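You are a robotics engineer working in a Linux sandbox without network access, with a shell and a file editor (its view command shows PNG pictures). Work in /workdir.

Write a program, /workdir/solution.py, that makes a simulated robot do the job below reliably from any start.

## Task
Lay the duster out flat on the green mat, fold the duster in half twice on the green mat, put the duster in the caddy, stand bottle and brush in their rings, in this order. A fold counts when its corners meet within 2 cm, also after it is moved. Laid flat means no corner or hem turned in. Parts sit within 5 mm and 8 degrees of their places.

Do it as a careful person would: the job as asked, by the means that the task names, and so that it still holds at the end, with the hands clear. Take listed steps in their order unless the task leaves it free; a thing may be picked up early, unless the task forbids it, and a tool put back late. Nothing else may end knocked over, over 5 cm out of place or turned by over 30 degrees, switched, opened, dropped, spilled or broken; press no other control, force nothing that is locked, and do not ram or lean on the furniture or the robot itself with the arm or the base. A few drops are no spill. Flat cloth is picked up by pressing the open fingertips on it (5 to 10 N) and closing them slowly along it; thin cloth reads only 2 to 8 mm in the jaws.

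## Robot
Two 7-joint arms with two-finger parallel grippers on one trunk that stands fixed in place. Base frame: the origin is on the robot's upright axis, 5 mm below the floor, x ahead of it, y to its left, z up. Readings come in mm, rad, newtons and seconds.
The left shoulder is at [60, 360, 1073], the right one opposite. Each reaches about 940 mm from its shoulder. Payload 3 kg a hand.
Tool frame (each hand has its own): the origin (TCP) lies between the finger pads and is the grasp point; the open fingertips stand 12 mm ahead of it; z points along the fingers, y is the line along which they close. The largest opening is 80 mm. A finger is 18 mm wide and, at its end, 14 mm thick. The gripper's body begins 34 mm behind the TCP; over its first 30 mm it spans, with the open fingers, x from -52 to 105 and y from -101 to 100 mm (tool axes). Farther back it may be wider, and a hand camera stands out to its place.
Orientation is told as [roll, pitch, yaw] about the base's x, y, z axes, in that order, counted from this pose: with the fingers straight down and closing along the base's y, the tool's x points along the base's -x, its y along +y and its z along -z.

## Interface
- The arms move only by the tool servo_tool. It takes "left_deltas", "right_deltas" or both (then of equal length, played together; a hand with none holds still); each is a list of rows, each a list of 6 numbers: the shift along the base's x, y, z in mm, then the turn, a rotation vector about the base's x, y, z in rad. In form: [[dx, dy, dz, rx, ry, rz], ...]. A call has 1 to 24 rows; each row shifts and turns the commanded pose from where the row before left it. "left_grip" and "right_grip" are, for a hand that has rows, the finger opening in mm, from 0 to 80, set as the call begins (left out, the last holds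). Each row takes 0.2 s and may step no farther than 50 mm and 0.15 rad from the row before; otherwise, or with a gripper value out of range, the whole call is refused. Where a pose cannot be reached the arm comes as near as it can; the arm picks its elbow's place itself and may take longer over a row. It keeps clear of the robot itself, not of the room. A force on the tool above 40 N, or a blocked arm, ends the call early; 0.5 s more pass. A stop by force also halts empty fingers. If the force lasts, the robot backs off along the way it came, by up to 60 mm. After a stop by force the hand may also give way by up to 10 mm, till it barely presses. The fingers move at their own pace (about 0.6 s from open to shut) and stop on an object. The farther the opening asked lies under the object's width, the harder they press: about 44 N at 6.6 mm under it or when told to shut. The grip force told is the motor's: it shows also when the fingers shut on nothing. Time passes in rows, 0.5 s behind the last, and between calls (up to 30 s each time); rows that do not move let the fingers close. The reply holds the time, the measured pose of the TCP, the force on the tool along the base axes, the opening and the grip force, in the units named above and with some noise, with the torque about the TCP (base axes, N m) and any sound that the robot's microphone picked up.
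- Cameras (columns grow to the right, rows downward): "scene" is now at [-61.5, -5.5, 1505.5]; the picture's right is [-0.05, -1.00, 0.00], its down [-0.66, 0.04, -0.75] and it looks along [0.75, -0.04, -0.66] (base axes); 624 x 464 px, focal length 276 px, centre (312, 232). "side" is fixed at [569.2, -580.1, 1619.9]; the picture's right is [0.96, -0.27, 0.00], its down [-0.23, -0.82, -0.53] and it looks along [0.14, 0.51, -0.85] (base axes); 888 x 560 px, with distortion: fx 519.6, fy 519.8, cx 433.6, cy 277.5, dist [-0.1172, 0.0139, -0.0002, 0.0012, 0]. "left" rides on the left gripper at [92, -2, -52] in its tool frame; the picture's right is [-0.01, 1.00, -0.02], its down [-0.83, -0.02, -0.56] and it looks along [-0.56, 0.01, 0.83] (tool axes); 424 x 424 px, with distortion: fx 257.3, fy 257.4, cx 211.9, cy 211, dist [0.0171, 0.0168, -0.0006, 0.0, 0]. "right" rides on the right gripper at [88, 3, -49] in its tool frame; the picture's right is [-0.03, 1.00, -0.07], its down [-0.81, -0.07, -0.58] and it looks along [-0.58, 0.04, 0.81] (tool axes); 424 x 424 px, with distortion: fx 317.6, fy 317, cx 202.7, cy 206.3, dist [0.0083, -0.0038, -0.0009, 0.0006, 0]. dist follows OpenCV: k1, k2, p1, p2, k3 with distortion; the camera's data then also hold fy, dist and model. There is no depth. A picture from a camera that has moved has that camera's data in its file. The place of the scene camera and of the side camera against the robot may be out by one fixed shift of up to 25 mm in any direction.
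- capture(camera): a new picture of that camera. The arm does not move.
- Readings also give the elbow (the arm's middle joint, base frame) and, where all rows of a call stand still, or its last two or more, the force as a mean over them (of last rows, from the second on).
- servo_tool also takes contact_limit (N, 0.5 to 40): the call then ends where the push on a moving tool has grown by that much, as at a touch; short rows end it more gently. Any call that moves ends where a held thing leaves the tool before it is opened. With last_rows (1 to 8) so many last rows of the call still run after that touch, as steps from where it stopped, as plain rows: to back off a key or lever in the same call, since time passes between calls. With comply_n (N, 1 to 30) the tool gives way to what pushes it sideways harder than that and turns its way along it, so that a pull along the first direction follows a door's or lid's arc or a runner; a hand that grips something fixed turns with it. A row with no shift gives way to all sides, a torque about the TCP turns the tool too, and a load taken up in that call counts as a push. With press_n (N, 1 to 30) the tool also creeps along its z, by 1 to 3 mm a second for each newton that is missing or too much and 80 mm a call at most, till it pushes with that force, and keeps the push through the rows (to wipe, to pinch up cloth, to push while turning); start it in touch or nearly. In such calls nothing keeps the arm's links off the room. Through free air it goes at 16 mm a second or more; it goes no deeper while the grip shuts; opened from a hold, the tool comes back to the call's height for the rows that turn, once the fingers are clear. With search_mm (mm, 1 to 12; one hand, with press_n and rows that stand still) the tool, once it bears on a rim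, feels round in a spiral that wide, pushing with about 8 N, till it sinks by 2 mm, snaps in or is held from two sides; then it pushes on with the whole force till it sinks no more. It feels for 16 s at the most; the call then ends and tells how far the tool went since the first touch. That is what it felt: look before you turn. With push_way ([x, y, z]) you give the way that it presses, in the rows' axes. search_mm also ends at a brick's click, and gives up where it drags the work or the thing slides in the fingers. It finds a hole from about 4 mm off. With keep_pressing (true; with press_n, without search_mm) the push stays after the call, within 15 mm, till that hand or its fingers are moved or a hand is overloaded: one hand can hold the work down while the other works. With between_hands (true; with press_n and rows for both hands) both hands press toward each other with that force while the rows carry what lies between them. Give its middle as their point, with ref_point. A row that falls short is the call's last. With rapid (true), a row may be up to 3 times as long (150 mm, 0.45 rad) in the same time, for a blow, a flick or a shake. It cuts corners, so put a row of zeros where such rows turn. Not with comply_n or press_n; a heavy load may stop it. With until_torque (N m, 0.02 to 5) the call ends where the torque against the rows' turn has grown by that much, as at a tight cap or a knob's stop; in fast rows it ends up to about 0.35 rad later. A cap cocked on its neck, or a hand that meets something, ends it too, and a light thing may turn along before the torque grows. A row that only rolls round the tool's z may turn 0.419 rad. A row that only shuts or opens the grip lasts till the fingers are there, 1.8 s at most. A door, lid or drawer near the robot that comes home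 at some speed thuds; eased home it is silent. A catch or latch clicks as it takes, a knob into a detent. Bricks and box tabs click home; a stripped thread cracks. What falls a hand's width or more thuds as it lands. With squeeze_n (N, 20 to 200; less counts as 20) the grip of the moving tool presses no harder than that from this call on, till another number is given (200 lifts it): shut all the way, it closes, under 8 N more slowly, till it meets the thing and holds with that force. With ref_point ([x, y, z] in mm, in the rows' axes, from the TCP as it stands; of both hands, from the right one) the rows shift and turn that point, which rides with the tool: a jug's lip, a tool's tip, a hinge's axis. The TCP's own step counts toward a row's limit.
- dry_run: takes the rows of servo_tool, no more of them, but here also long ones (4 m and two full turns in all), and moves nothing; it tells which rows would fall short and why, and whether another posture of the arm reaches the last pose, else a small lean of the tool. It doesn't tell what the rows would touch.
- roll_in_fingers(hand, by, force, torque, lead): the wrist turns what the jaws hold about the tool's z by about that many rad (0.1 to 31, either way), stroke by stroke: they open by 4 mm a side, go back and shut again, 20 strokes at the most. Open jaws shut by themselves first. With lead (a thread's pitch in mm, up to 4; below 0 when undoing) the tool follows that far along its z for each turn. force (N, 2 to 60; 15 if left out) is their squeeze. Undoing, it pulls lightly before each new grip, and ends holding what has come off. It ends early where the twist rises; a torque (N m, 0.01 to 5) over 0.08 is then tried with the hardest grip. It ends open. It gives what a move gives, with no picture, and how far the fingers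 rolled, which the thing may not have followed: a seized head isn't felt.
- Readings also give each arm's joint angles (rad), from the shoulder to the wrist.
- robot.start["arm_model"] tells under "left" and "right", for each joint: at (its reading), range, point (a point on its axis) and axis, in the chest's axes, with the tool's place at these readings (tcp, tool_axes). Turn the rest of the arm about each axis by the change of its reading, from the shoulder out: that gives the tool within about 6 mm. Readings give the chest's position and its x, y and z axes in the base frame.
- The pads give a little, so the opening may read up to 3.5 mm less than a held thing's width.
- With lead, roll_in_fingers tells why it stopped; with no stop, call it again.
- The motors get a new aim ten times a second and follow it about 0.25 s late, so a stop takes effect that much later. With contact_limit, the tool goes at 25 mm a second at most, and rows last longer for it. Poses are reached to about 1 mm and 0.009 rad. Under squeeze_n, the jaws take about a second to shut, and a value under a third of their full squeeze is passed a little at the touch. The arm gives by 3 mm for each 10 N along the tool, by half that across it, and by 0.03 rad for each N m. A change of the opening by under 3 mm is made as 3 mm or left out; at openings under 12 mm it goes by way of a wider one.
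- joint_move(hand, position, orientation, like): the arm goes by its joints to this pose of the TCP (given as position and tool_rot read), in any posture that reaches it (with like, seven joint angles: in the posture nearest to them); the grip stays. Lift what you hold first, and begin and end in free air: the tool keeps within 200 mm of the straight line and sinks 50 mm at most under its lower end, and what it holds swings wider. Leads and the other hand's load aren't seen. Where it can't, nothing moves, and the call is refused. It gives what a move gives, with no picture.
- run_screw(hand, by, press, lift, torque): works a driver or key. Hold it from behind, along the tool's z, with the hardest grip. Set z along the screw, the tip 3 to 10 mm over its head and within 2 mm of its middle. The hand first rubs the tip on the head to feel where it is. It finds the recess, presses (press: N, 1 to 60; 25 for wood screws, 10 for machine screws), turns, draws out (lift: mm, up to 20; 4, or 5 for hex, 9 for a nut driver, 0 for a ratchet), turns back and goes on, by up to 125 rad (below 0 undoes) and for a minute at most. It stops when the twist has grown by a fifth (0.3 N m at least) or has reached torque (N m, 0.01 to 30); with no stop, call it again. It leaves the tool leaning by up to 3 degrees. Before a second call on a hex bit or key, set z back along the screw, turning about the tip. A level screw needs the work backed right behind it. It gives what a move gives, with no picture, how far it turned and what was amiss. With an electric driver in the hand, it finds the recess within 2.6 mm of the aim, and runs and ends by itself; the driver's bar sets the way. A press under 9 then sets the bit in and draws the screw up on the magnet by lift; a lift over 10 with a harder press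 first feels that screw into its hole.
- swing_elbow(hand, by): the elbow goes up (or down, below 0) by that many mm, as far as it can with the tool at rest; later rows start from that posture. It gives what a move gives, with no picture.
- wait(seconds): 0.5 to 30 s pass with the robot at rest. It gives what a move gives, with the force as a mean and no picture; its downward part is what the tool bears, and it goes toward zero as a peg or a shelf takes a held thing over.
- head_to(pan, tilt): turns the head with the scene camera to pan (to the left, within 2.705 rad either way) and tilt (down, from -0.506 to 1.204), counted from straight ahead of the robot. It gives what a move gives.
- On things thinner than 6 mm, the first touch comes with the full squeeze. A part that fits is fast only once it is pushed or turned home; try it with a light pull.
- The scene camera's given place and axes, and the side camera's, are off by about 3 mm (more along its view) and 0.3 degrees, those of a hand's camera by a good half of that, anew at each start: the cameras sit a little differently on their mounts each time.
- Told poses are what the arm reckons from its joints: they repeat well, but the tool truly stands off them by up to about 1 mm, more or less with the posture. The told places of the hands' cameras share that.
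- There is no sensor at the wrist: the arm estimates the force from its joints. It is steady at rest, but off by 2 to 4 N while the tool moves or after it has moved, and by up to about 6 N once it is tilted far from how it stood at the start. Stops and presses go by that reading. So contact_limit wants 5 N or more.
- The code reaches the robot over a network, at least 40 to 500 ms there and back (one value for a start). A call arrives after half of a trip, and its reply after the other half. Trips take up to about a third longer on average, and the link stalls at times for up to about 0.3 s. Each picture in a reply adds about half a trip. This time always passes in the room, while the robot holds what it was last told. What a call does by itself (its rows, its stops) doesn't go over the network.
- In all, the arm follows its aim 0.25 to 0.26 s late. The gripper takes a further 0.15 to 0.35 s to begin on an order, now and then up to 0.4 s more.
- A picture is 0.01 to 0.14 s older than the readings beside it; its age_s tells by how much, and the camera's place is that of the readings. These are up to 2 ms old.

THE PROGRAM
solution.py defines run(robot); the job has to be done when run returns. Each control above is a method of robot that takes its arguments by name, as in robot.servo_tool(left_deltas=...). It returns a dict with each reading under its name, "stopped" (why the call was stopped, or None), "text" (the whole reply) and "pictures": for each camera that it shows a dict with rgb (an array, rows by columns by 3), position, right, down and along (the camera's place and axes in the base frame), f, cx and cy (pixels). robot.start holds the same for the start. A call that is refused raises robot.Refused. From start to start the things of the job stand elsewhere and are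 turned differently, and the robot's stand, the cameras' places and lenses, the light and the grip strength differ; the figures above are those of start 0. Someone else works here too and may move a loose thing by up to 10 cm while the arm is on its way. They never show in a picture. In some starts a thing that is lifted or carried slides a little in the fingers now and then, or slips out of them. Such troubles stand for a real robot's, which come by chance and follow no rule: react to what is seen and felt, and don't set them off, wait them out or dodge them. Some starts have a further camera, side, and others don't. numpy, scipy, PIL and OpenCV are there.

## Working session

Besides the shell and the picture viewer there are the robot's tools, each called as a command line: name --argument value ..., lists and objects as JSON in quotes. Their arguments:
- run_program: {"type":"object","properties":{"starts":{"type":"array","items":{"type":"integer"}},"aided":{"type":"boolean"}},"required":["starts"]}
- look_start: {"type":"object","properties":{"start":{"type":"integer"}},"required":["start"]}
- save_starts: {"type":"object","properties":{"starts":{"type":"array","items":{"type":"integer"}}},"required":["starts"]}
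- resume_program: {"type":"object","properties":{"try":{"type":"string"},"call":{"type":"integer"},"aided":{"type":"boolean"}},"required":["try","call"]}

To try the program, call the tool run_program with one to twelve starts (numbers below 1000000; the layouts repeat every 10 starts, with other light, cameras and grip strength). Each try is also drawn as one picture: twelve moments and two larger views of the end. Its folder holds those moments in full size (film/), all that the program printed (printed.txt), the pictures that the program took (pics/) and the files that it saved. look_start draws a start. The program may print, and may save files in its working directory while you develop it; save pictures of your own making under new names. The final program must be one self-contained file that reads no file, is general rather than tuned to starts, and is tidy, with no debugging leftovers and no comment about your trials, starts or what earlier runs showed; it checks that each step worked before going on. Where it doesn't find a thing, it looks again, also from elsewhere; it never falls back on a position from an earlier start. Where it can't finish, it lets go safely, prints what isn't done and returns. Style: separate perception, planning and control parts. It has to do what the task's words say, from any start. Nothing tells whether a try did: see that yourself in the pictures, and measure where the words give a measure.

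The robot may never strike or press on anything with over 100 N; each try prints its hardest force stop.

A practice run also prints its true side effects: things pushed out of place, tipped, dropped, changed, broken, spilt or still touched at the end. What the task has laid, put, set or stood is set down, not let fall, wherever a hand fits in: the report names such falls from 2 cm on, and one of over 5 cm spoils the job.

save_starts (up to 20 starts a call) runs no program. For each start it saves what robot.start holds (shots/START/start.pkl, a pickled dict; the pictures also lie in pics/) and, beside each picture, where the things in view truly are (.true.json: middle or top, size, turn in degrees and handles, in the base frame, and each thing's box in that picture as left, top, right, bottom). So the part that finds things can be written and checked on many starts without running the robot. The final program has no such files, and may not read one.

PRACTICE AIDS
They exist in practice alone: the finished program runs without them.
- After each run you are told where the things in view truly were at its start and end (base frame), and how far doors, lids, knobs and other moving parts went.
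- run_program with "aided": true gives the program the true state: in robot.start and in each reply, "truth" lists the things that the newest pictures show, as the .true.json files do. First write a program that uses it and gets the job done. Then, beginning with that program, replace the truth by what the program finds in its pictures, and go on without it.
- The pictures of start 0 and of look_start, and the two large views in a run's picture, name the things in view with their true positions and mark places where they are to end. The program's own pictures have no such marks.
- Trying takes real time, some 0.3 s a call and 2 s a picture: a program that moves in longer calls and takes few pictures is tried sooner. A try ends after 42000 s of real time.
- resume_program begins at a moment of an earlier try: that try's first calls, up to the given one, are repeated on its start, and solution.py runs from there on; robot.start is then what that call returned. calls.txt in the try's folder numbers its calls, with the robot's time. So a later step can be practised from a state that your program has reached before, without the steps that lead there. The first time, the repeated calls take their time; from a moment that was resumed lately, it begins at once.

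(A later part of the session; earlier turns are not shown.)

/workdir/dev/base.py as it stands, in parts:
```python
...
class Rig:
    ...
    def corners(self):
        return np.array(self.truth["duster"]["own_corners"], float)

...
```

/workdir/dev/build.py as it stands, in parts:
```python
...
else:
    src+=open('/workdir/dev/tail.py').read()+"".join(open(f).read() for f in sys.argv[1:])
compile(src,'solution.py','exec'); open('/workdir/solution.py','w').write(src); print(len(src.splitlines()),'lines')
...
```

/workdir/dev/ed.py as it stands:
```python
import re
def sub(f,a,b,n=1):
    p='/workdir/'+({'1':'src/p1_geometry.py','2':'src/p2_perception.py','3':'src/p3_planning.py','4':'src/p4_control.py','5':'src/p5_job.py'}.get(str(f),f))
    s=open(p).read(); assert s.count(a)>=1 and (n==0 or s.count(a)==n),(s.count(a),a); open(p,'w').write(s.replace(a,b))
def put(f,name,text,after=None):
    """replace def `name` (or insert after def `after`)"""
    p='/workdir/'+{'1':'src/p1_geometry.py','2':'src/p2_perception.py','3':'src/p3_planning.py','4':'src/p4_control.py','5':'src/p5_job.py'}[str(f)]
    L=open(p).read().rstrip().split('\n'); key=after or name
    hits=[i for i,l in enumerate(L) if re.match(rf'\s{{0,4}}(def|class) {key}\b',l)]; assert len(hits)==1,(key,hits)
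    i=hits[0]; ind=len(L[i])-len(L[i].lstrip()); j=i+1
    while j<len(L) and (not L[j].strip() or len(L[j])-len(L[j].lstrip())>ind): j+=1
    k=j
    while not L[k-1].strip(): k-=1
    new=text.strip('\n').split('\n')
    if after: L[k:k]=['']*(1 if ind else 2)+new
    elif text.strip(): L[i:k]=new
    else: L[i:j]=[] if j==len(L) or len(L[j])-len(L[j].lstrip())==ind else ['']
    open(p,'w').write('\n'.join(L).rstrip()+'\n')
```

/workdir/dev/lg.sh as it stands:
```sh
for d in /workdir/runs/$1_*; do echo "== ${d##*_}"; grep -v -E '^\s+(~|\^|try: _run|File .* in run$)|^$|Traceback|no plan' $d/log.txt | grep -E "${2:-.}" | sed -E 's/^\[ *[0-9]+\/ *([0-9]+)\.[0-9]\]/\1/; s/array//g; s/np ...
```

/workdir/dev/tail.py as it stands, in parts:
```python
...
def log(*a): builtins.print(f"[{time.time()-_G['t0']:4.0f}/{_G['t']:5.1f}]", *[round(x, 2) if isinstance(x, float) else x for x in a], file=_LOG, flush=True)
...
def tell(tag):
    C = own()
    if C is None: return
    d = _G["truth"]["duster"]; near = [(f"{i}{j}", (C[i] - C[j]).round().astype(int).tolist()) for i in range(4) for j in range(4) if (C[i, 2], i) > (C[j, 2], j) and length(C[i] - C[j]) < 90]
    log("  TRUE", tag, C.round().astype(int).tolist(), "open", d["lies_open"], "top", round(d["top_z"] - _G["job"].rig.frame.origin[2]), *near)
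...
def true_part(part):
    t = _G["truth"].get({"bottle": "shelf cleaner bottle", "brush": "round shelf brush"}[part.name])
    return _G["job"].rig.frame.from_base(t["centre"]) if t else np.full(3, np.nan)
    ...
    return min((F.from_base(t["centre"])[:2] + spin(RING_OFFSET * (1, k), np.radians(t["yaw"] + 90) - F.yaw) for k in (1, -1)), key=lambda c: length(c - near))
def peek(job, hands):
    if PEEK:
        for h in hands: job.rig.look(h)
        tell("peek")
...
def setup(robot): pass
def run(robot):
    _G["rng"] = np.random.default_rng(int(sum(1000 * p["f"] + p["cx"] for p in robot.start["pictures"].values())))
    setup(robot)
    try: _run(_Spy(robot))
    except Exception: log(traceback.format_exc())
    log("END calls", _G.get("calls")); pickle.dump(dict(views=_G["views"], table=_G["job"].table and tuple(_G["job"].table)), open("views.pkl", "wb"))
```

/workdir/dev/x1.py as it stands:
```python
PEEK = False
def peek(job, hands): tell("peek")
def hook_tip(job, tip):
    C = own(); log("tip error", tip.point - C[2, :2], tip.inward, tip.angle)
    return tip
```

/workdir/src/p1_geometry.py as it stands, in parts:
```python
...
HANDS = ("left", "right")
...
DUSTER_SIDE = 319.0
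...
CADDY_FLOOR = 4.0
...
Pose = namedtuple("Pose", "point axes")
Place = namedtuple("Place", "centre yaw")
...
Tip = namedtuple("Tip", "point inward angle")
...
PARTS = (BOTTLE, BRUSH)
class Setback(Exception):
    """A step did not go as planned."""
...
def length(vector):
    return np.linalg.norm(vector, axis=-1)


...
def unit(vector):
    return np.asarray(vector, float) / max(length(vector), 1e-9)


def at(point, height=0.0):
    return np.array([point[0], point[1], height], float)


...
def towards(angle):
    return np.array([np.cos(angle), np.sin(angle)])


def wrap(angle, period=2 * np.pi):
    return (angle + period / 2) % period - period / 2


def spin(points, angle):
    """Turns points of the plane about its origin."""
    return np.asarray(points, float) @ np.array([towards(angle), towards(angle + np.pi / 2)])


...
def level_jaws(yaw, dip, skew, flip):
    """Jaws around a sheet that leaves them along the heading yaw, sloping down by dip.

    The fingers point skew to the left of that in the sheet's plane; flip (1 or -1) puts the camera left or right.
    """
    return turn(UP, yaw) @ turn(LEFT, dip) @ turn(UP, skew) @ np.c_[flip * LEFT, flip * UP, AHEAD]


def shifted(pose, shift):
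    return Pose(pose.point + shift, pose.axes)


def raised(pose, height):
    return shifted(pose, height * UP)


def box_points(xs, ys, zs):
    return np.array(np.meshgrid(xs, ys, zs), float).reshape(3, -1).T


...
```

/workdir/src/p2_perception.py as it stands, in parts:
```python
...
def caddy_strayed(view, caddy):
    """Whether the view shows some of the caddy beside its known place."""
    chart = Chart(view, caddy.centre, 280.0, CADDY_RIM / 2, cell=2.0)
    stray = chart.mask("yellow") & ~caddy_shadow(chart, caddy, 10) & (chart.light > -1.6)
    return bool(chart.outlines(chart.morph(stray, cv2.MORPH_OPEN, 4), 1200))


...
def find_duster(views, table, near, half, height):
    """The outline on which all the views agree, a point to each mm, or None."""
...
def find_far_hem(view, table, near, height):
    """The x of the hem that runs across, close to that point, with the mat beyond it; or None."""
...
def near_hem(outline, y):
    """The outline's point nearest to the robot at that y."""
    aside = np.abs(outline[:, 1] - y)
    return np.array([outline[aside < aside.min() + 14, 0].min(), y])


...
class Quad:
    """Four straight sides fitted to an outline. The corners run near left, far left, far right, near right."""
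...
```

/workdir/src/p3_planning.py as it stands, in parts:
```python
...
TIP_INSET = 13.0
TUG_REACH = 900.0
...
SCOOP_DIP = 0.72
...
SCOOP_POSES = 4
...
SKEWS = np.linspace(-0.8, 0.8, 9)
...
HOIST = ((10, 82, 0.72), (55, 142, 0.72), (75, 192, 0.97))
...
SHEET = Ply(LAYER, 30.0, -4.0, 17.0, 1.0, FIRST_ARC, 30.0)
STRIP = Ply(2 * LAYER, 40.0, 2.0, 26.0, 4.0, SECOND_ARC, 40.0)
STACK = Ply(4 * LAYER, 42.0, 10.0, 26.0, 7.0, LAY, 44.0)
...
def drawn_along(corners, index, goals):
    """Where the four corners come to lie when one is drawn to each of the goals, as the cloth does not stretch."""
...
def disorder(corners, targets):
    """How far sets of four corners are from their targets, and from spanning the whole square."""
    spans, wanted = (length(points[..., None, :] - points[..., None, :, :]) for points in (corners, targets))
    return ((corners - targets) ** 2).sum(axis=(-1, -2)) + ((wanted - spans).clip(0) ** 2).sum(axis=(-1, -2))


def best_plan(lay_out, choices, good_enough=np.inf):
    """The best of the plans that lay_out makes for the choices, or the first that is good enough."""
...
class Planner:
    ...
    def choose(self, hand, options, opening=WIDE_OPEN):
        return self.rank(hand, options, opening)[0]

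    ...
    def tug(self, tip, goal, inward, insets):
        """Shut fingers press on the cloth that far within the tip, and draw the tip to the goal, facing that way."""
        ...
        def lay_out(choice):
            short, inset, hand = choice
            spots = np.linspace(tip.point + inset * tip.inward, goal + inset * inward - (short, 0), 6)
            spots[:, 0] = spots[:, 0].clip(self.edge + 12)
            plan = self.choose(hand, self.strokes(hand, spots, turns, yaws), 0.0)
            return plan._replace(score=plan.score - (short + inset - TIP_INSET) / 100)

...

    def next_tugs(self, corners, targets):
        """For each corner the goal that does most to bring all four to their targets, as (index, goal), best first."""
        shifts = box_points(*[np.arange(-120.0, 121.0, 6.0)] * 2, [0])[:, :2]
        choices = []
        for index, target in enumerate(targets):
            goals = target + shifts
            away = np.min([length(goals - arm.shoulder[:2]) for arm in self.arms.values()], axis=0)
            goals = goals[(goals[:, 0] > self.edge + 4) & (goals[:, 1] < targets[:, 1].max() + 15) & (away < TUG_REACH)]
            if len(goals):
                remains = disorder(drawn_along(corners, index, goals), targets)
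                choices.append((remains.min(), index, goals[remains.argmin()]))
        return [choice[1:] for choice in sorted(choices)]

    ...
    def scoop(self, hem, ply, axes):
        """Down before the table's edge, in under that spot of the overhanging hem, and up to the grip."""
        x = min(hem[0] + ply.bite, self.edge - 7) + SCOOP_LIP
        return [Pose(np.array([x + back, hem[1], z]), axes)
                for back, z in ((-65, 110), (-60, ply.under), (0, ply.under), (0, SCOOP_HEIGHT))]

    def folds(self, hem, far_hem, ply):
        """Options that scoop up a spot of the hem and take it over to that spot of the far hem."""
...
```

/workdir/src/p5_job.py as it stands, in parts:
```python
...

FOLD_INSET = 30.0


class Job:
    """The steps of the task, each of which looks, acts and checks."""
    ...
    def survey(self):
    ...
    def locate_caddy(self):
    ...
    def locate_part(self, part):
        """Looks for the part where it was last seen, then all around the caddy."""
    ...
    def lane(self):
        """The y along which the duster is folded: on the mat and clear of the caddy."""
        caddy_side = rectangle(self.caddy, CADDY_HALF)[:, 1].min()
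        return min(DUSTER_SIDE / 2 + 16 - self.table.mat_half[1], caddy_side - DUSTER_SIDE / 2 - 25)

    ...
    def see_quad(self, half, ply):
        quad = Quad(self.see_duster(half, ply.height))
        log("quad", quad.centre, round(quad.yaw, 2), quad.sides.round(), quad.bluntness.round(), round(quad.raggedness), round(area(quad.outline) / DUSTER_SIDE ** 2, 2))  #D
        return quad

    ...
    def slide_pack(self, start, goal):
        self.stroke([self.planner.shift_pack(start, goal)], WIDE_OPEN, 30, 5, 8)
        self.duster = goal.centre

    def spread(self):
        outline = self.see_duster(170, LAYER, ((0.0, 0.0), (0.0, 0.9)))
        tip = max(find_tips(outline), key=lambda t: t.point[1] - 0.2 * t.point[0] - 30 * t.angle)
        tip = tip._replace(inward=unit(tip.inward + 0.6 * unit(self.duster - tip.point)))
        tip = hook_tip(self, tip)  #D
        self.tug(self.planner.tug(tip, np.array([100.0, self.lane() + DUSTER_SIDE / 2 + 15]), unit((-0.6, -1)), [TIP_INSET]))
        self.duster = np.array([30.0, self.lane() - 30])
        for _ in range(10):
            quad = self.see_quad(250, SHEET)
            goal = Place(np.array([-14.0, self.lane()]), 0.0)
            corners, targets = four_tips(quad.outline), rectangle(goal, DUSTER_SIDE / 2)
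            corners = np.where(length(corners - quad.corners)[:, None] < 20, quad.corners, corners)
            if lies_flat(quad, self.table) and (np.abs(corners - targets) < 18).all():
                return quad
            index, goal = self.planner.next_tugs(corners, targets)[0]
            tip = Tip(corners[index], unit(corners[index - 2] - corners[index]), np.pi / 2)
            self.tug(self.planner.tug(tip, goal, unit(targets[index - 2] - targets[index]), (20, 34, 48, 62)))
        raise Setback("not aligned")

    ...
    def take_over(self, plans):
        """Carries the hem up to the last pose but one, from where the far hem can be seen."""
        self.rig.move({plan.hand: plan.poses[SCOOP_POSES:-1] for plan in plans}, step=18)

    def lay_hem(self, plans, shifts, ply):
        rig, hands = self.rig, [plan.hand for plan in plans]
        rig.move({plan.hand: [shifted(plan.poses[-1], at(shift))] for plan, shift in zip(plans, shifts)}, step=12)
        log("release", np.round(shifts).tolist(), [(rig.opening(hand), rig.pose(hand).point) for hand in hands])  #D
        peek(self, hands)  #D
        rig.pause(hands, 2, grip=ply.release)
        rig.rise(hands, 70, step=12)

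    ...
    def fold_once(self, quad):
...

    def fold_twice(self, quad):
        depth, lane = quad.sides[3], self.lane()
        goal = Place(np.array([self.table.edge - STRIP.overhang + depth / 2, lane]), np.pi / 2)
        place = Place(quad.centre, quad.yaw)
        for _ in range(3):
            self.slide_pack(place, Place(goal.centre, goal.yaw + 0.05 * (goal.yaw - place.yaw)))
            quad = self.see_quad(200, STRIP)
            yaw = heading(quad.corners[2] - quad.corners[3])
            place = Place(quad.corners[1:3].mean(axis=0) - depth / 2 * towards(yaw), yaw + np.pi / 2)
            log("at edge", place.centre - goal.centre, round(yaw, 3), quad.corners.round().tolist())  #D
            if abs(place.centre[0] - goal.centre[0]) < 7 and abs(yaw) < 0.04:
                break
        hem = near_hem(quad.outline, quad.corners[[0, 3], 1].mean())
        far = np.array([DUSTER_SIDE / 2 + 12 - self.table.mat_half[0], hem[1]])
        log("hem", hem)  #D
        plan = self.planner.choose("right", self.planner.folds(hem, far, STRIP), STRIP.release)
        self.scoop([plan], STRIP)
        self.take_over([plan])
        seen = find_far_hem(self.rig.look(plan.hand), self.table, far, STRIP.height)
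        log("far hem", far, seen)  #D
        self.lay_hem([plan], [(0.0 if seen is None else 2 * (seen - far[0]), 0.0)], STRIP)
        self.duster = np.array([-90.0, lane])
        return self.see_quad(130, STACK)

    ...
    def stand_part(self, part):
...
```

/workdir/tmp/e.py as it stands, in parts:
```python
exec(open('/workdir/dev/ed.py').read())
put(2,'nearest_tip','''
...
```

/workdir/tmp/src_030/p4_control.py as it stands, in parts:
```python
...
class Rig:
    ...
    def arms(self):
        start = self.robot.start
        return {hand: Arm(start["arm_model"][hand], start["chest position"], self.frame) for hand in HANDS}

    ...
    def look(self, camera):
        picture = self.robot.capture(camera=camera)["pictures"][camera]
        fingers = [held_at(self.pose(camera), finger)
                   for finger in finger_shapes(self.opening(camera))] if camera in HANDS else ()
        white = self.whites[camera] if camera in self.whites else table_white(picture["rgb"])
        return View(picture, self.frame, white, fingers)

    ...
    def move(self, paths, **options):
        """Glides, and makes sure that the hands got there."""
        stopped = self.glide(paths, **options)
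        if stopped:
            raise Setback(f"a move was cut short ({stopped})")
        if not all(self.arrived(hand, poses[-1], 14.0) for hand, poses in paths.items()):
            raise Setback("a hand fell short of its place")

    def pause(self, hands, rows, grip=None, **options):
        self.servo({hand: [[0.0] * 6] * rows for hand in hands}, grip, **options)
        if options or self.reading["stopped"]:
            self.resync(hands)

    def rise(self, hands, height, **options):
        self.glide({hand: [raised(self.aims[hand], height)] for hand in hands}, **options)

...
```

View /workdir/tmp/a.png

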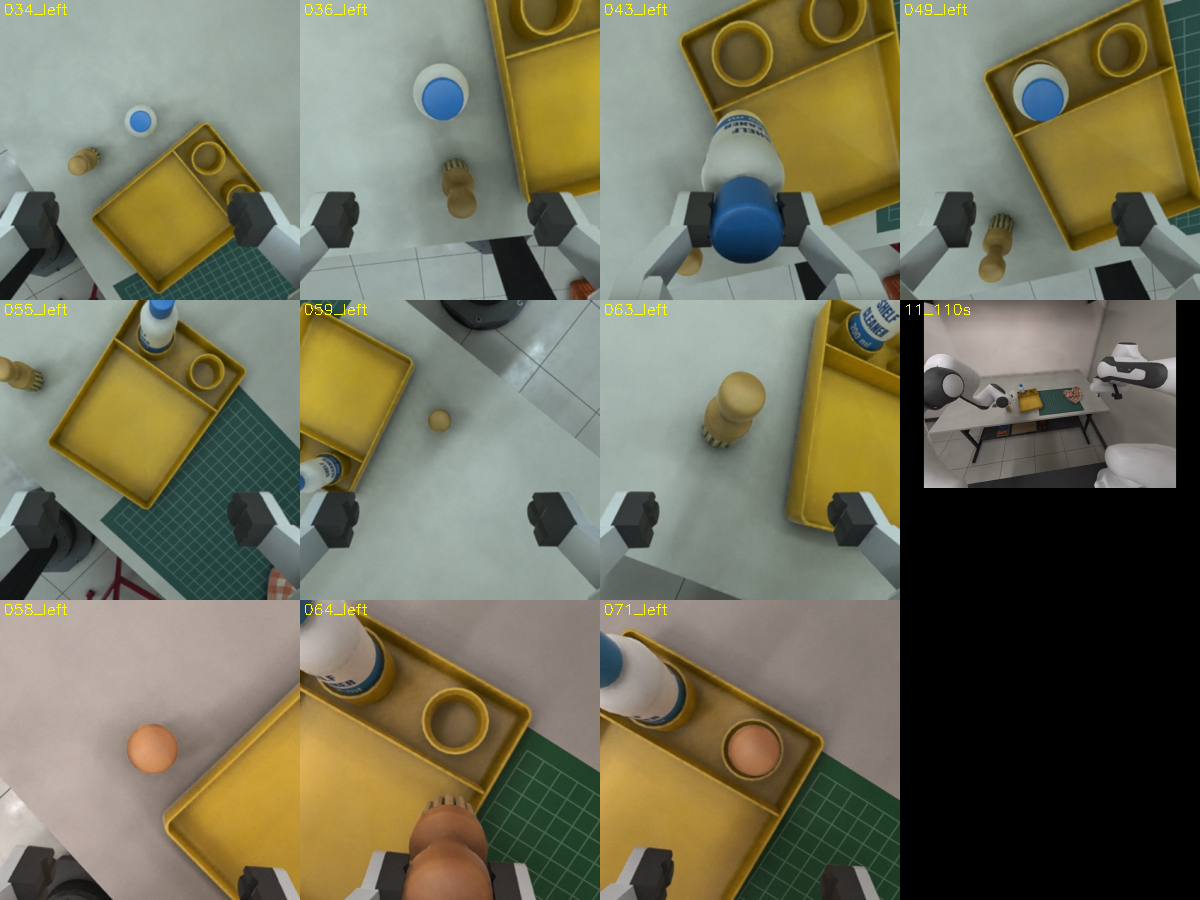

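```bash
cd /workdir && cat > dev/x4.py <<'E'
def _run(robot):
    job = Job(robot); job.survey()
    for part in PARTS:
        for k in range(3):
            try:
                job.stand_part(part); break
            except Setback as e:
                log("SETBACK", e); hands = [h for h in HANDS if h not in job.resting]
                job.rig.pause(hands, 4, grip=80); job.rig.rise(hands, 80); job.rig.look(hands[0])
                t = _G["truth"][{"bottle": "shelf cleaner bottle", "brush": "round shelf brush"}[part.name]]; log("after", true_part(part), t["tilt"])
E
python dev/build.py dev/x1.py dev/x4.py; tail -3 runs/032_start45/calls.txt | cut -c1-400; cat runs/032_start45/printed.txt | tail -5
```

```text
1393 lines
50 106.1 s servo_tool
51 107.8 s servo_tool
52 109.5 s servo_tool
```

run_program --starts '[45,55,65,43,44,49,51,52]' --aided true

```text
start 45: the program ran to its end; ended at 256 s after 118 calls; force stops 0; side effects: none; picture: runs/033_start45/film.png
truly, at the start (base frame, mm): duster middle [831.0, -393.0, 756.0], its own corners [[811.0, -406.0, 739.0], [896.0, -488.0, 739.0], [844.0, -273.0, 741.0], [685.0, -360.0, 741.0]], 33% lying open; green mat top [770.0, -208.0, 736.0], turned -89.0 degrees; caddy top [757.0, 81.0, 740.0], turned -79.0 degrees; caddy middle [796.0, 88.0, 756.0], turned -79.0 degrees; shelf cleaner bottle middle [813.0, 277.0, 807.0], turned -110.0 degrees; round shelf brush middle [689.0, 265.0, 784.0], turned -75.0 degrees
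truly, at the end (base frame, mm): duster middle [831.0, -393.0, 756.0], its own corners [[811.0, -406.0, 739.0], [896.0, -488.0, 739.0], [844.0, -273.0, 741.0], [685.0, -360.0, 741.0]], 33% lying open; green mat top [770.0, -208.0, 736.0], turned -89.0 degrees; caddy top [757.0, 81.0, 740.0], turned -79.0 degrees; caddy middle [796.0, 88.0, 756.0], turned -79.0 degrees; shelf cleaner bottle middle [888.0, 156.0, 811.0], turned -116.0 degrees; round shelf brush middle [768.0, 40.0, 761.0], turned -4.0 degrees

start 55: the program ran to its end; ended at 115 s after 58 calls; force stops 0; side effects: none; picture: runs/033_start55/film.png
truly, at the start (base frame, mm): duster middle [831.0, -394.0, 756.0], its own corners [[811.0, -406.0, 739.0], [896.0, -488.0, 739.0], [843.0, -273.0, 741.0], [685.0, -361.0, 741.0]], 33% lying open; green mat top [770.0, -208.0, 736.0], turned -89.0 degrees; caddy top [757.0, 81.0, 740.0], turned -79.0 degrees; caddy middle [796.0, 88.0, 756.0], turned -79.0 degrees; shelf cleaner bottle middle [813.0, 277.0, 807.0], turned -110.0 degrees; round shelf brush middle [689.0, 264.0, 784.0], turned -75.0 degrees
truly, at the end (base frame, mm): duster middle [831.0, -394.0, 756.0], its own corners [[811.0, -406.0, 739.0], [896.0, -488.0, 739.0], [843.0, -273.0, 741.0], [685.0, -361.0, 741.0]], 33% lying open; green mat top [770.0, -208.0, 736.0], turned -89.0 degrees; caddy top [757.0, 81.0, 740.0], turned -79.0 degrees; caddy middle [796.0, 88.0, 756.0], turned -79.0 degrees; shelf cleaner bottle middle [887.0, 158.0, 811.0], turned -117.0 degrees; round shelf brush middle [907.0, 59.0, 788.0], turned -74.0 degrees

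start 65: the program ran to its end; ended at 107 s after 58 calls; force stops 0; side effects: none; picture: runs/033_start65/film.png
truly, at the start (base frame, mm): duster middle [831.0, -393.0, 756.0], its own corners [[811.0, -406.0, 739.0], [896.0, -488.0, 739.0], [844.0, -273.0, 741.0], [685.0, -360.0, 741.0]], 33% lying open; green mat top [770.0, -208.0, 736.0], turned -89.0 degrees; caddy top [757.0, 81.0, 740.0], turned -79.0 degrees; caddy middle [796.0, 88.0, 756.0], turned -79.0 degrees; shelf cleaner bottle middle [813.0, 277.0, 807.0], turned -110.0 degrees; round shelf brush middle [689.0, 265.0, 784.0], turned -75.0 degrees
truly, at the end (base frame, mm): duster middle [831.0, -393.0, 756.0], its own corners [[811.0, -406.0, 739.0], [896.0, -488.0, 739.0], [844.0, -273.0, 741.0], [685.0, -360.0, 741.0]], 33% lying open; green mat top [770.0, -208.0, 736.0], turned -89.0 degrees; caddy top [757.0, 81.0, 740.0], turned -79.0 degrees; caddy middle [796.0, 88.0, 756.0], turned -79.0 degrees; shelf cleaner bottle middle [887.0, 156.0, 811.0], turned -118.0 degrees; round shelf brush middle [906.0, 59.0, 788.0], turned -74.0 degrees

start 43: the program ran to its end; ended at 104 s after 59 calls; force stops 0; side effects: none; picture: runs/033_start43/film.png
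truly, at the start (base frame, mm): duster middle [597.0, -685.0, 766.0], its own corners [[579.0, -695.0, 751.0], [664.0, -781.0, 749.0], [639.0, -544.0, 752.0], [443.0, -654.0, 751.0]], 34% lying open; green mat top [666.0, -400.0, 747.0], turned -98.0 degrees; caddy top [678.0, -126.0, 751.0], turned -76.0 degrees; caddy middle [716.0, -116.0, 767.0], turned -76.0 degrees; shelf cleaner bottle middle [786.0, 93.0, 818.0], turned -71.0 degrees; round shelf brush middle [681.0, 102.0, 795.0], turned -79.0 degrees
truly, at the end (base frame, mm): duster middle [597.0, -685.0, 766.0], its own corners [[579.0, -695.0, 751.0], [664.0, -781.0, 749.0], [639.0, -544.0, 752.0], [443.0, -654.0, 751.0]], 34% lying open; green mat top [666.0, -400.0, 747.0], turned -98.0 degrees; caddy top [678.0, -126.0, 751.0], turned -76.0 degrees; caddy middle [716.0, -116.0, 767.0], turned -76.0 degrees; shelf cleaner bottle middle [803.0, -44.0, 822.0], turned -79.0 degrees; round shelf brush middle [829.0, -139.0, 799.0], turned -104.0 degrees

start 44: the program ran to its end; ended at 118 s after 58 calls; force stops 0; side effects: none; picture: runs/033_start44/film.png
truly, at the start (base frame, mm): duster middle [687.0, -403.0, 756.0], its own corners [[671.0, -418.0, 742.0], [751.0, -511.0, 742.0], [724.0, -240.0, 744.0], [542.0, -360.0, 743.0]], 42% lying open; green mat top [748.0, -194.0, 739.0], turned -96.0 degrees; caddy top [718.0, 86.0, 743.0], turned -72.0 degrees; caddy middle [756.0, 99.0, 759.0], turned -72.0 degrees; shelf cleaner bottle middle [854.0, 301.0, 810.0], turned -112.0 degrees; round shelf brush middle [746.0, 310.0, 787.0], turned -135.0 degrees
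truly, at the end (base frame, mm): duster middle [687.0, -403.0, 756.0], its own corners [[671.0, -418.0, 742.0], [751.0, -511.0, 742.0], [724.0, -240.0, 744.0], [542.0, -360.0, 743.0]], 42% lying open; green mat top [748.0, -194.0, 739.0], turned -96.0 degrees; caddy top [718.0, 86.0, 743.0], turned -72.0 degrees; caddy middle [756.0, 99.0, 759.0], turned -72.0 degrees; shelf cleaner bottle middle [838.0, 177.0, 814.0], turned -121.0 degrees; round shelf brush middle [868.0, 82.0, 791.0], turned -121.0 degrees

start 49: the program ran to its end; ended at 114 s after 61 calls; force stops 0; side effects: none; picture: runs/033_start49/film.png
truly, at the start (base frame, mm): duster middle [689.0, -484.0, 767.0], its own corners [[679.0, -503.0, 752.0], [801.0, -534.0, 752.0], [644.0, -389.0, 752.0], [541.0, -527.0, 754.0]], 34% lying open; green mat top [719.0, -251.0, 749.0], turned -100.0 degrees; caddy top [740.0, 66.0, 753.0], turned -107.0 degrees; caddy middle [778.0, 54.0, 769.0], turned -107.0 degrees; shelf cleaner bottle middle [866.0, 223.0, 820.0], turned -104.0 degrees; round shelf brush middle [769.0, 231.0, 797.0], turned -86.0 degrees
truly, at the end (base frame, mm): duster middle [689.0, -484.0, 767.0], its own corners [[679.0, -503.0, 752.0], [801.0, -534.0, 752.0], [644.0, -389.0, 752.0], [541.0, -527.0, 754.0]], 34% lying open; green mat top [719.0, -251.0, 749.0], turned -100.0 degrees; caddy top [740.0, 66.0, 753.0], turned -107.0 degrees; caddy middle [778.0, 55.0, 769.0], turned -107.0 degrees; shelf cleaner bottle middle [891.0, 74.0, 824.0], turned -119.0 degrees; round shelf brush middle [862.0, -22.0, 801.0], turned -98.0 degrees

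start 51: the program ran to its end; ended at 109 s after 59 calls; force stops 0; side effects: none; picture: runs/033_start51/film.png
truly, at the start (base frame, mm): duster middle [824.0, -272.0, 763.0], its own corners [[815.0, -294.0, 745.0], [937.0, -311.0, 745.0], [765.0, -173.0, 747.0], [689.0, -323.0, 748.0]], 32% lying open; green mat top [754.0, 8.0, 742.0], turned -80.0 degrees; caddy top [721.0, 304.0, 746.0], turned -60.0 degrees; caddy middle [756.0, 324.0, 762.0], turned -60.0 degrees; shelf cleaner bottle middle [732.0, 487.0, 813.0], turned -61.0 degrees; round shelf brush middle [619.0, 444.0, 790.0], turned -88.0 degrees
truly, at the end (base frame, mm): duster middle [824.0, -272.0, 763.0], its own corners [[815.0, -294.0, 745.0], [937.0, -311.0, 745.0], [765.0, -173.0, 747.0], [689.0, -323.0, 748.0]], 32% lying open; green mat top [754.0, 8.0, 742.0], turned -80.0 degrees; caddy top [721.0, 303.0, 746.0], turned -60.0 degrees; caddy middle [756.0, 323.0, 762.0], turned -60.0 degrees; shelf cleaner bottle middle [820.0, 417.0, 817.0], turned -90.0 degrees; round shelf brush middle [868.0, 331.0, 794.0], turned -83.0 degrees

start 52: the program ran to its end; ended at 176 s after 96 calls; force stops 0; side effects: none; picture: runs/033_start52/film.png
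truly, at the start (base frame, mm): duster middle [795.0, -375.0, 764.0], its own corners [[777.0, -392.0, 747.0], [872.0, -480.0, 748.0], [825.0, -268.0, 749.0], [646.0, -339.0, 750.0]], 34% lying open; green mat top [766.0, -156.0, 745.0], turned -94.0 degrees; caddy top [714.0, 166.0, 749.0], turned -95.0 degrees; caddy middle [754.0, 163.0, 765.0], turned -95.0 degrees; shelf cleaner bottle middle [860.0, 313.0, 816.0], turned -81.0 degrees; round shelf brush middle [728.0, 339.0, 793.0], turned -88.0 degrees
truly, at the end (base frame, mm): duster middle [795.0, -375.0, 764.0], its own corners [[777.0, -392.0, 747.0], [872.0, -480.0, 748.0], [825.0, -268.0, 749.0], [646.0, -339.0, 750.0]], 34% lying open; green mat top [766.0, -156.0, 745.0], turned -94.0 degrees; caddy top [714.0, 166.0, 749.0], turned -95.0 degrees; caddy middle [754.0, 163.0, 765.0], turned -95.0 degrees; shelf cleaner bottle middle [861.0, 203.0, 820.0], turned -74.0 degrees; round shelf brush middle [719.0, 118.0, 770.0], turned -44.0 degrees; shelf light switch middle [598.0, -751.0, 1148.0], turned to 7.0 degrees (shut -7.0, open 7.0); ceiling light switch middle [625.0, -753.0, 1148.0], turned to 7.0 degrees (shut -7.0, open 7.0)
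truly, parts that move: shelf light switch turns from -7 (shut) to 7 (open) degrees: 7 at the start, 7 to 7 on the way, 7 at the end; ceiling light switch turns from -7 (shut) to 7 (open) degrees: 7 at the start, 7 to 7 on the way, 7 at the end
```

```bash
cd /workdir && sh dev/lg.sh 033 'gripped|STOP|SETBACK|after|ring|seated' 150 | sed -E 's/ring \[.*radius=/ring r/; s/; the commanded.*//' | grep -v 'SETBACK a move'
```

```text
== start43
51 gripped 28.4
55 ring r29.5) 0.4 28.4 [81.5 370.3] [0.4 -0.7 -64.2]
61 seated [-0.2 0.1 0.7] 28.4
92 gripped 32.4
97 ring r26.5) 0.4 32.4 [119.8 277.9] [-1.3 -0.7 -34.8]
101 seated [0.4 -0.5 47.6] 32.4
== start44
58 gripped 28.4
62 ring r29.0) 0.4 28.4 [53.8 378.1] [0.7 0.2 -63.2]
69 seated [-0.3 0.2 -0.4] 28.4
101 gripped 32.2
107 ring r26.0) 0.4 32.2 [95.1 287. ] [1.9 1. -34.8]
113 seated [-0.9 0. -1.1] 32.2
== start45
60 gripped 28.3
62 STOP servo_tool stopped in row 5 (left hand): the held thing left the tool
65 after [49.6 483.8 70.6] 0
102 gripped 28.3
106 ring r30.0) 0.4 28.3 [122.6 362.5] [-1.1 0.2 -60.7]
113 seated [0.2 -0.7 -1.5] 28.3
152 gripped 32.9
157 STOP servo_tool stopped in row 11 (left hand): the held thing left the tool
160 after [1.4 247.4 24.6] 91
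204 SETBACK the brush was not found standing
208 after [1.4 247.4 24.6] 91
251 SETBACK the brush was not found standing
255 after [1.4 247.4 24.6] 91
== start49
52 gripped 28.4
56 ring r29.5) 0.4 28.4 [112.9 348.1] [-1. -0.5 -62.4]
62 seated [-0.4 -0.5 -0.2] 28.1
100 gripped 32.4
105 ring r26.0) 0.4 32.4 [100.7 249.8] [-1.6 -2.2 -36.2]
111 seated [0.9 0.4 1.2] 32.4
== start51
55 gripped 28.5
59 ring r29.5) 0.4 28.5 [139.1 392.5] [-1.7 -0.1 -62.1]
65 seated [1.3 -1. -0.5] 28.2
94 gripped 32.1
99 ring r26.5) 0.4 32.1 [172.2 297.2] [-0.7 -1. -36.4]
105 seated [0.2 0.3 0.2] 32.1
== start52
57 gripped 28.2
61 ring r29.5) 0.4 27.9 [63.2 372.2] [-0.9 -0.4 -65.9]
68 seated [-0.7 0.6 2.9] 27.9
95 gripped 32.0
99 STOP servo_tool stopped in row 11 (left hand): the held thing left the tool
103 after [-71.4 275.2 24.7] 91
135 SETBACK the brush was not found standing
139 after [-71.4 275.2 24.7] 91
171 SETBACK the brush was not found standing
174 after [-71.4 275.2 24.7] 91
== start55
57 gripped 28.2
60 ring r29.5) 0.4 28.2 [125.5 363.9] [1.6 -0.9 -63.7]
66 seated [-0.6 0.9 15.4] 28.2
98 gripped 32.4
104 ring r25.5) 0.36 32.4 [143. 265.4] [0.2 0.2 -34.5]
110 seated [1.1 0.2 -0.2] 32.4
== start65
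51 gripped 28.6
55 ring r29.0) 0.4 28.6 [122.9 364.3] [-1.3 0.3 -61.3]
61 seated [-0.1 -1.1 -1.2] 28.3
91 gripped 33.0
96 ring r26.0) 0.4 33.0 [140.4 265.9] [0.5 -0. -34.8]
103 seated [-0.8 0.2 0.1] 33.0
```

```bash
cd /workdir && python - <<'E'
exec(open('dev/ed.py').read())
sub(5,'''        for _ in range(10):
            quad = self.see_quad(250, SHEET)''','''        for count in range(14):
            quad = self.see_quad(250, SHEET)''')
sub(5,'''(np.abs(corners - targets) < 18).all():
                return quad
            index, goal = self.planner.next_tugs(corners, targets)[0]
            tip = Tip(corners[index], unit(corners[index - 2] - corners[index]), np.pi / 2)
            self.tug(self.planner.tug(tip, goal, unit(targets[index - 2] - targets[index]), (20, 34, 48, 62)))
''','''np.abs(corners - targets).max() < max(18, 4 * count + 4):
                return quad
            self.tug(self.planner.next_tug(corners, targets))
''')
put(3,'next_tugs','''
    def next_tug(self, corners, targets):
        """The tug at one corner that does most to bring all four to their targets."""
        shifts = box_points(*[np.arange(-120.0, 121.0, 6.0)] * 2, [0])[:, :2]
        choices = []
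        for index, target in enumerate(targets):
            goals = target + shifts
            away = np.min([length(goals - arm.shoulder[:2]) for arm in self.arms.values()], axis=0)
            goals = goals[(goals[:, 0] > self.edge + 4) & (goals[:, 1] < targets[:, 1].max() + 15) & (away < TUG_REACH)]
            if len(goals):
                remains = disorder(drawn_along(corners, index, goals), targets)
                choices.append((remains.min(), index, goals[remains.argmin()]))
        for _, index, goal in sorted(choices):
            tip = Tip(corners[index], unit(corners[index - 2] - corners[index]), np.pi / 2)
            with suppress(Setback):
                plan = self.tug(tip, goal, unit(targets[index - 2] - targets[index]), (20, 34, 48, 62))
                if length(plan.poses[-1].point - plan.poses[1].point) > 6:
                    return plan
        raise Setback("no corner of the duster can be drawn any farther")
''')
sub(3,"plan.score - (short + inset - TIP_INSET) / 100","plan.score - (1.2 * short + 0.7 * (inset - TIP_INSET)) / 100")
put(5,'fold_twice','''
    def bring_to_edge(self, quad, quarters, ply):
        """Turns the folded cloth by that many quarters and slides it over the edge. Returns the middle of that hem."""
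        depth, half = quad.sides[quarters % 2::2].mean(), 0.45 * quad.sides.max() + 56
        goal = Place(np.array([self.table.edge - ply.overhang + depth / 2, self.lane()]), quarters * np.pi / 2)
        place = Place(quad.centre, quad.yaw)
        for _ in range(3):
            self.slide_pack(place, Place(goal.centre, goal.yaw + 0.05 * (goal.yaw - place.yaw)))
            quad = self.see_quad(half, ply)
            place = Place(quad.corners[1:3].mean(axis=0) - depth / 2 * towards(quad.yaw), goal.yaw + quad.yaw)
            log("at edge", place.centre - goal.centre, round(quad.yaw, 3), quad.corners.round().tolist())  #D
            if abs(place.centre[0] - goal.centre[0]) < 7 and abs(quad.yaw) < 0.04:
                break
        return near_hem(quad.outline, quad.corners[[0, 3], 1].mean())

    def fold_twice(self, quad):
        hem = self.bring_to_edge(quad, 1, STRIP)
        far = np.array([DUSTER_SIDE / 2 + 12 - self.table.mat_half[0], hem[1]])
        log("hem", hem)  #D
        plan = self.planner.choose("right", self.planner.folds(hem, far, STRIP), STRIP.release)
        self.scoop([plan], STRIP)
        self.take_over([plan])
        seen = find_far_hem(self.rig.look(plan.hand), self.table, far, STRIP.height)
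        log("far hem", far, seen)  #D
        self.lay_hem([plan], [(0.0 if seen is None else 2 * (seen - far[0]), 0.0)], STRIP)
        self.duster = np.array([-90.0, self.lane()])
        return self.see_quad(130, STACK)

    def stow(self, quad):
        rig = self.rig
        hem = self.bring_to_edge(quad, QUARTERS, STACK)
        self.locate_caddy()
        for part in PARTS:
            self.locate_part(part)
        bay = Place(self.caddy.bay, wrap(self.caddy.yaw, np.pi / 2))
        plan = best_plan(lambda hand: self.planner.stow(hand, hem, bay), HANDS)
        hand, over = plan.hand, SCOOP_POSES + len(HOIST)
        log("stow", hand, plan.score, hem, bay)  #D
        self.scoop([plan], STACK)
        rig.move({hand: plan.poses[SCOOP_POSES:over + 1]}, step=20, swing=0.1)
        log("strayed", caddy_strayed(rig.look(hand), self.caddy)); peek(self, [hand])  #D
        rig.move({hand: plan.poses[over + 1:]}, step=11)
        peek(self, [hand])  #D
        rig.pause([hand], 3, grip=STACK.release)
        away = shifted(rig.aims[hand], -45 * rig.aims[hand].axes[:, 2])
        rig.move({hand: [away, raised(away, 80)]}, step=12)
        self.duster = bay.centre
        view = self.view("left", self.duster, 170)
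        quad = Quad(find_duster([view], self.table, self.duster, 170.0, STACK.height + CADDY_FLOOR))
        log("in bay", spin(quad.centre - bay.centre, -bay.yaw), round(quad.yaw - bay.yaw, 2), quad.sides.round(), true_bay())  #D
''')
sub(5,"FOLD_INSET = 30.0","FOLD_INSET = 30.0\nQUARTERS = 2")
put(5,'run','''
def run(robot):
    job = Job(robot)
    job.survey()
    job.stow(job.fold_twice(job.fold_once(job.spread())))
''')
put(3,'stow','''
    def stow(self, hand, hem, bay):
        """Scoops the stack up, carries it hanging and lays it into the bay from the back to the front."""
        options = []
        for skew, flip in product(SKEWS, (1, -1)):
            poses = self.scoop(hem, STACK, level_jaws(0.0, SCOOP_DIP, skew, flip))
            poses += [Pose(np.array([self.edge + x, hem[1], z]), level_jaws(0.0, dip, skew, flip))
                      for x, z, dip in HOIST]
            poses += [Pose(at(bay.centre + x * towards(bay.yaw), z), level_jaws(bay.yaw, dip, skew, flip))
                      for x, z, dip in STACK.path]
            options.append((0.8 * skew ** 2, poses))
        return self.choose(hand, options, STACK.release)
''')
sub('dev/tail.py',"def peek(job","""def true_bay():
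    T = _G["truth"]
    return spin(np.subtract(T["duster"]["centre"], T["caddy_top"]["top"])[:2], -np.radians(T["caddy_top"]["yaw"] + 90)) if "caddy_top" in T else None
def peek(job""")
sub('dev/tail.py','''near = [(f"{i}{j}", (C[i] - C[j]).round().astype(int).tolist()) for i in range(4) for j in range(4) if (C[i, 2], i) > (C[j, 2], j) and length(C[i] - C[j]) < 90]''','''near = [f"{i}{j}:{length(C[i] - C[j]):.0f}/{length((C[i] - C[j])[:2]):.0f}" for i in range(4) for j in range(i + 1, 4) if length(C[i] - C[j]) < 90]''')
E
python dev/build.py dev/x1.py
```

```text
1416 lines
```

run_program --starts '[45,52,43,46,48]' --aided true

```text
start 45: the program ran to its end; ended at 371 s after 157 calls; force stops 0; side effects: none; picture: runs/034_start45/film.png
truly, at the start (base frame, mm): duster middle [831.0, -393.0, 756.0], its own corners [[811.0, -406.0, 739.0], [896.0, -488.0, 739.0], [844.0, -273.0, 741.0], [685.0, -360.0, 741.0]], 33% lying open; green mat top [770.0, -208.0, 736.0], turned -89.0 degrees; caddy top [757.0, 81.0, 740.0], turned -79.0 degrees; caddy middle [796.0, 88.0, 756.0], turned -79.0 degrees; shelf cleaner bottle middle [813.0, 277.0, 807.0], turned -110.0 degrees; round shelf brush middle [689.0, 265.0, 784.0], turned -75.0 degrees
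truly, at the end (base frame, mm): duster middle [754.0, 80.0, 755.0], its own corners [[699.0, -15.0, 750.0], [701.0, 4.0, 743.0], [702.0, 5.0, 764.0], [692.0, -11.0, 757.0]], 27% lying open; green mat top [770.0, -208.0, 736.0], turned -89.0 degrees; caddy top [757.0, 81.0, 740.0], turned -79.0 degrees; caddy middle [796.0, 88.0, 756.0], turned -79.0 degrees; shelf cleaner bottle middle [813.0, 277.0, 807.0], turned -110.0 degrees; round shelf brush middle [689.0, 265.0, 784.0], turned -75.0 degrees
truly, parts that move: ceiling light switch turns from -7 (shut) to 7 (open) degrees: 7 at the start, 7 to 7 on the way, 7 at the end; shelf light switch turns from -7 (shut) to 7 (open) degrees: 7 at the start, 7 to 7 on the way, 7 at the end

start 52: the program ran to its end; ended at 402 s after 174 calls; force stops 0; side effects: none; picture: runs/034_start52/film.png
truly, at the start (base frame, mm): duster middle [795.0, -375.0, 764.0], its own corners [[777.0, -392.0, 747.0], [872.0, -480.0, 748.0], [825.0, -268.0, 749.0], [646.0, -339.0, 750.0]], 34% lying open; green mat top [766.0, -156.0, 745.0], turned -94.0 degrees; caddy top [714.0, 166.0, 749.0], turned -95.0 degrees; caddy middle [754.0, 163.0, 765.0], turned -95.0 degrees; shelf cleaner bottle middle [860.0, 313.0, 816.0], turned -81.0 degrees; round shelf brush middle [728.0, 339.0, 793.0], turned -88.0 degrees
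truly, at the end (base frame, mm): duster middle [712.0, 171.0, 763.0], its own corners [[620.0, 131.0, 760.0], [624.0, 126.0, 752.0], [640.0, 101.0, 759.0], [628.0, 108.0, 758.0]], 26% lying open; green mat top [766.0, -156.0, 745.0], turned -94.0 degrees; caddy top [714.0, 166.0, 749.0], turned -95.0 degrees; caddy middle [754.0, 163.0, 765.0], turned -95.0 degrees; shelf cleaner bottle middle [860.0, 313.0, 816.0], turned -81.0 degrees; round shelf brush middle [728.0, 339.0, 793.0], turned -88.0 degrees; shelf light switch middle [598.0, -751.0, 1148.0], turned to 7.0 degrees (shut -7.0, open 7.0); ceiling light switch middle [625.0, -753.0, 1148.0], turned to 7.0 degrees (shut -7.0, open 7.0)
truly, parts that move: shelf light switch turns from -7 (shut) to 7 (open) degrees: 7 at the start, 7 to 7 on the way, 7 at the end; ceiling light switch turns from -7 (shut) to 7 (open) degrees: 7 at the start, 7 to 7 on the way, 7 at the end

start 43: the program ran to its end; ended at 340 s after 166 calls; force stops 0; side effects: none; picture: runs/034_start43/film.png
truly, at the start (base frame, mm): duster middle [597.0, -685.0, 766.0], its own corners [[579.0, -695.0, 751.0], [664.0, -781.0, 749.0], [639.0, -544.0, 752.0], [443.0, -654.0, 751.0]], 34% lying open; green mat top [666.0, -400.0, 747.0], turned -98.0 degrees; caddy top [678.0, -126.0, 751.0], turned -76.0 degrees; caddy middle [716.0, -116.0, 767.0], turned -76.0 degrees; shelf cleaner bottle middle [786.0, 93.0, 818.0], turned -71.0 degrees; round shelf brush middle [681.0, 102.0, 795.0], turned -79.0 degrees
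truly, at the end (base frame, mm): duster middle [676.0, -128.0, 765.0], its own corners [[609.0, -204.0, 757.0], [620.0, -195.0, 753.0], [629.0, -216.0, 766.0], [619.0, -218.0, 762.0]], 25% lying open; green mat top [666.0, -400.0, 747.0], turned -98.0 degrees; caddy top [678.0, -126.0, 751.0], turned -76.0 degrees; caddy middle [716.0, -116.0, 767.0], turned -76.0 degrees; shelf cleaner bottle middle [786.0, 93.0, 818.0], turned -71.0 degrees; round shelf brush middle [681.0, 102.0, 795.0], turned -79.0 degrees

start 46: the program ran to its end; ended at 359 s after 168 calls; force stops 0; side effects: none; picture: runs/034_start46/film.png
truly, at the start (base frame, mm): duster middle [766.0, -407.0, 751.0], its own corners [[746.0, -419.0, 734.0], [843.0, -494.0, 734.0], [769.0, -278.0, 735.0], [604.0, -402.0, 736.0]], 34% lying open; green mat top [775.0, -153.0, 731.0], turned -90.0 degrees; caddy top [710.0, 172.0, 735.0], turned -90.0 degrees; caddy middle [750.0, 172.0, 751.0], turned -90.0 degrees; shelf cleaner bottle middle [845.0, 346.0, 802.0], turned -115.0 degrees; round shelf brush middle [703.0, 339.0, 779.0], turned -67.0 degrees
truly, at the end (base frame, mm): duster middle [684.0, 174.0, 750.0], its own corners [[611.0, 96.0, 749.0], [611.0, 116.0, 746.0], [627.0, 102.0, 759.0], [614.0, 92.0, 755.0]], 26% lying open; green mat top [775.0, -153.0, 731.0], turned -90.0 degrees; caddy top [710.0, 172.0, 735.0], turned -90.0 degrees; caddy middle [750.0, 172.0, 751.0], turned -90.0 degrees; shelf cleaner bottle middle [845.0, 346.0, 802.0], turned -115.0 degrees; round shelf brush middle [703.0, 339.0, 779.0], turned -67.0 degrees; shelf light switch middle [650.0, -759.0, 1134.0], turned to 7.0 degrees (shut -7.0, open 7.0)
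truly, parts that move: shelf light switch turns from -7 (shut) to 7 (open) degrees: 7 at the start, 7 to 7 on the way, 7 at the end; ceiling light switch turns from -7 (shut) to 7 (open) degrees: 7 at the start, 7 to 7 on the way, 7 at the end

start 48: the program ran to its end; ended at 346 s after 169 calls; force stops 0; side effects: none; picture: runs/034_start48/film.png
truly, at the start (base frame, mm): duster middle [813.0, -329.0, 762.0], its own corners [[803.0, -354.0, 745.0], [920.0, -368.0, 745.0], [783.0, -219.0, 746.0], [662.0, -387.0, 747.0]], 35% lying open; green mat top [752.0, -72.0, 742.0], turned -85.0 degrees; caddy top [723.0, 235.0, 746.0], turned -83.0 degrees; caddy middle [763.0, 240.0, 762.0], turned -83.0 degrees; shelf cleaner bottle middle [771.0, 434.0, 813.0], turned -61.0 degrees; round shelf brush middle [642.0, 387.0, 790.0], turned -78.0 degrees
truly, at the end (base frame, mm): duster middle [719.0, 241.0, 759.0], its own corners [[651.0, 164.0, 750.0], [649.0, 187.0, 749.0], [667.0, 161.0, 761.0], [651.0, 157.0, 755.0]], 25% lying open; green mat top [752.0, -72.0, 742.0], turned -85.0 degrees; caddy top [723.0, 235.0, 746.0], turned -83.0 degrees; caddy middle [763.0, 240.0, 762.0], turned -83.0 degrees; shelf cleaner bottle middle [771.0, 434.0, 813.0], turned -61.0 degrees; round shelf brush middle [642.0, 387.0, 790.0], turned -78.0 degrees
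```

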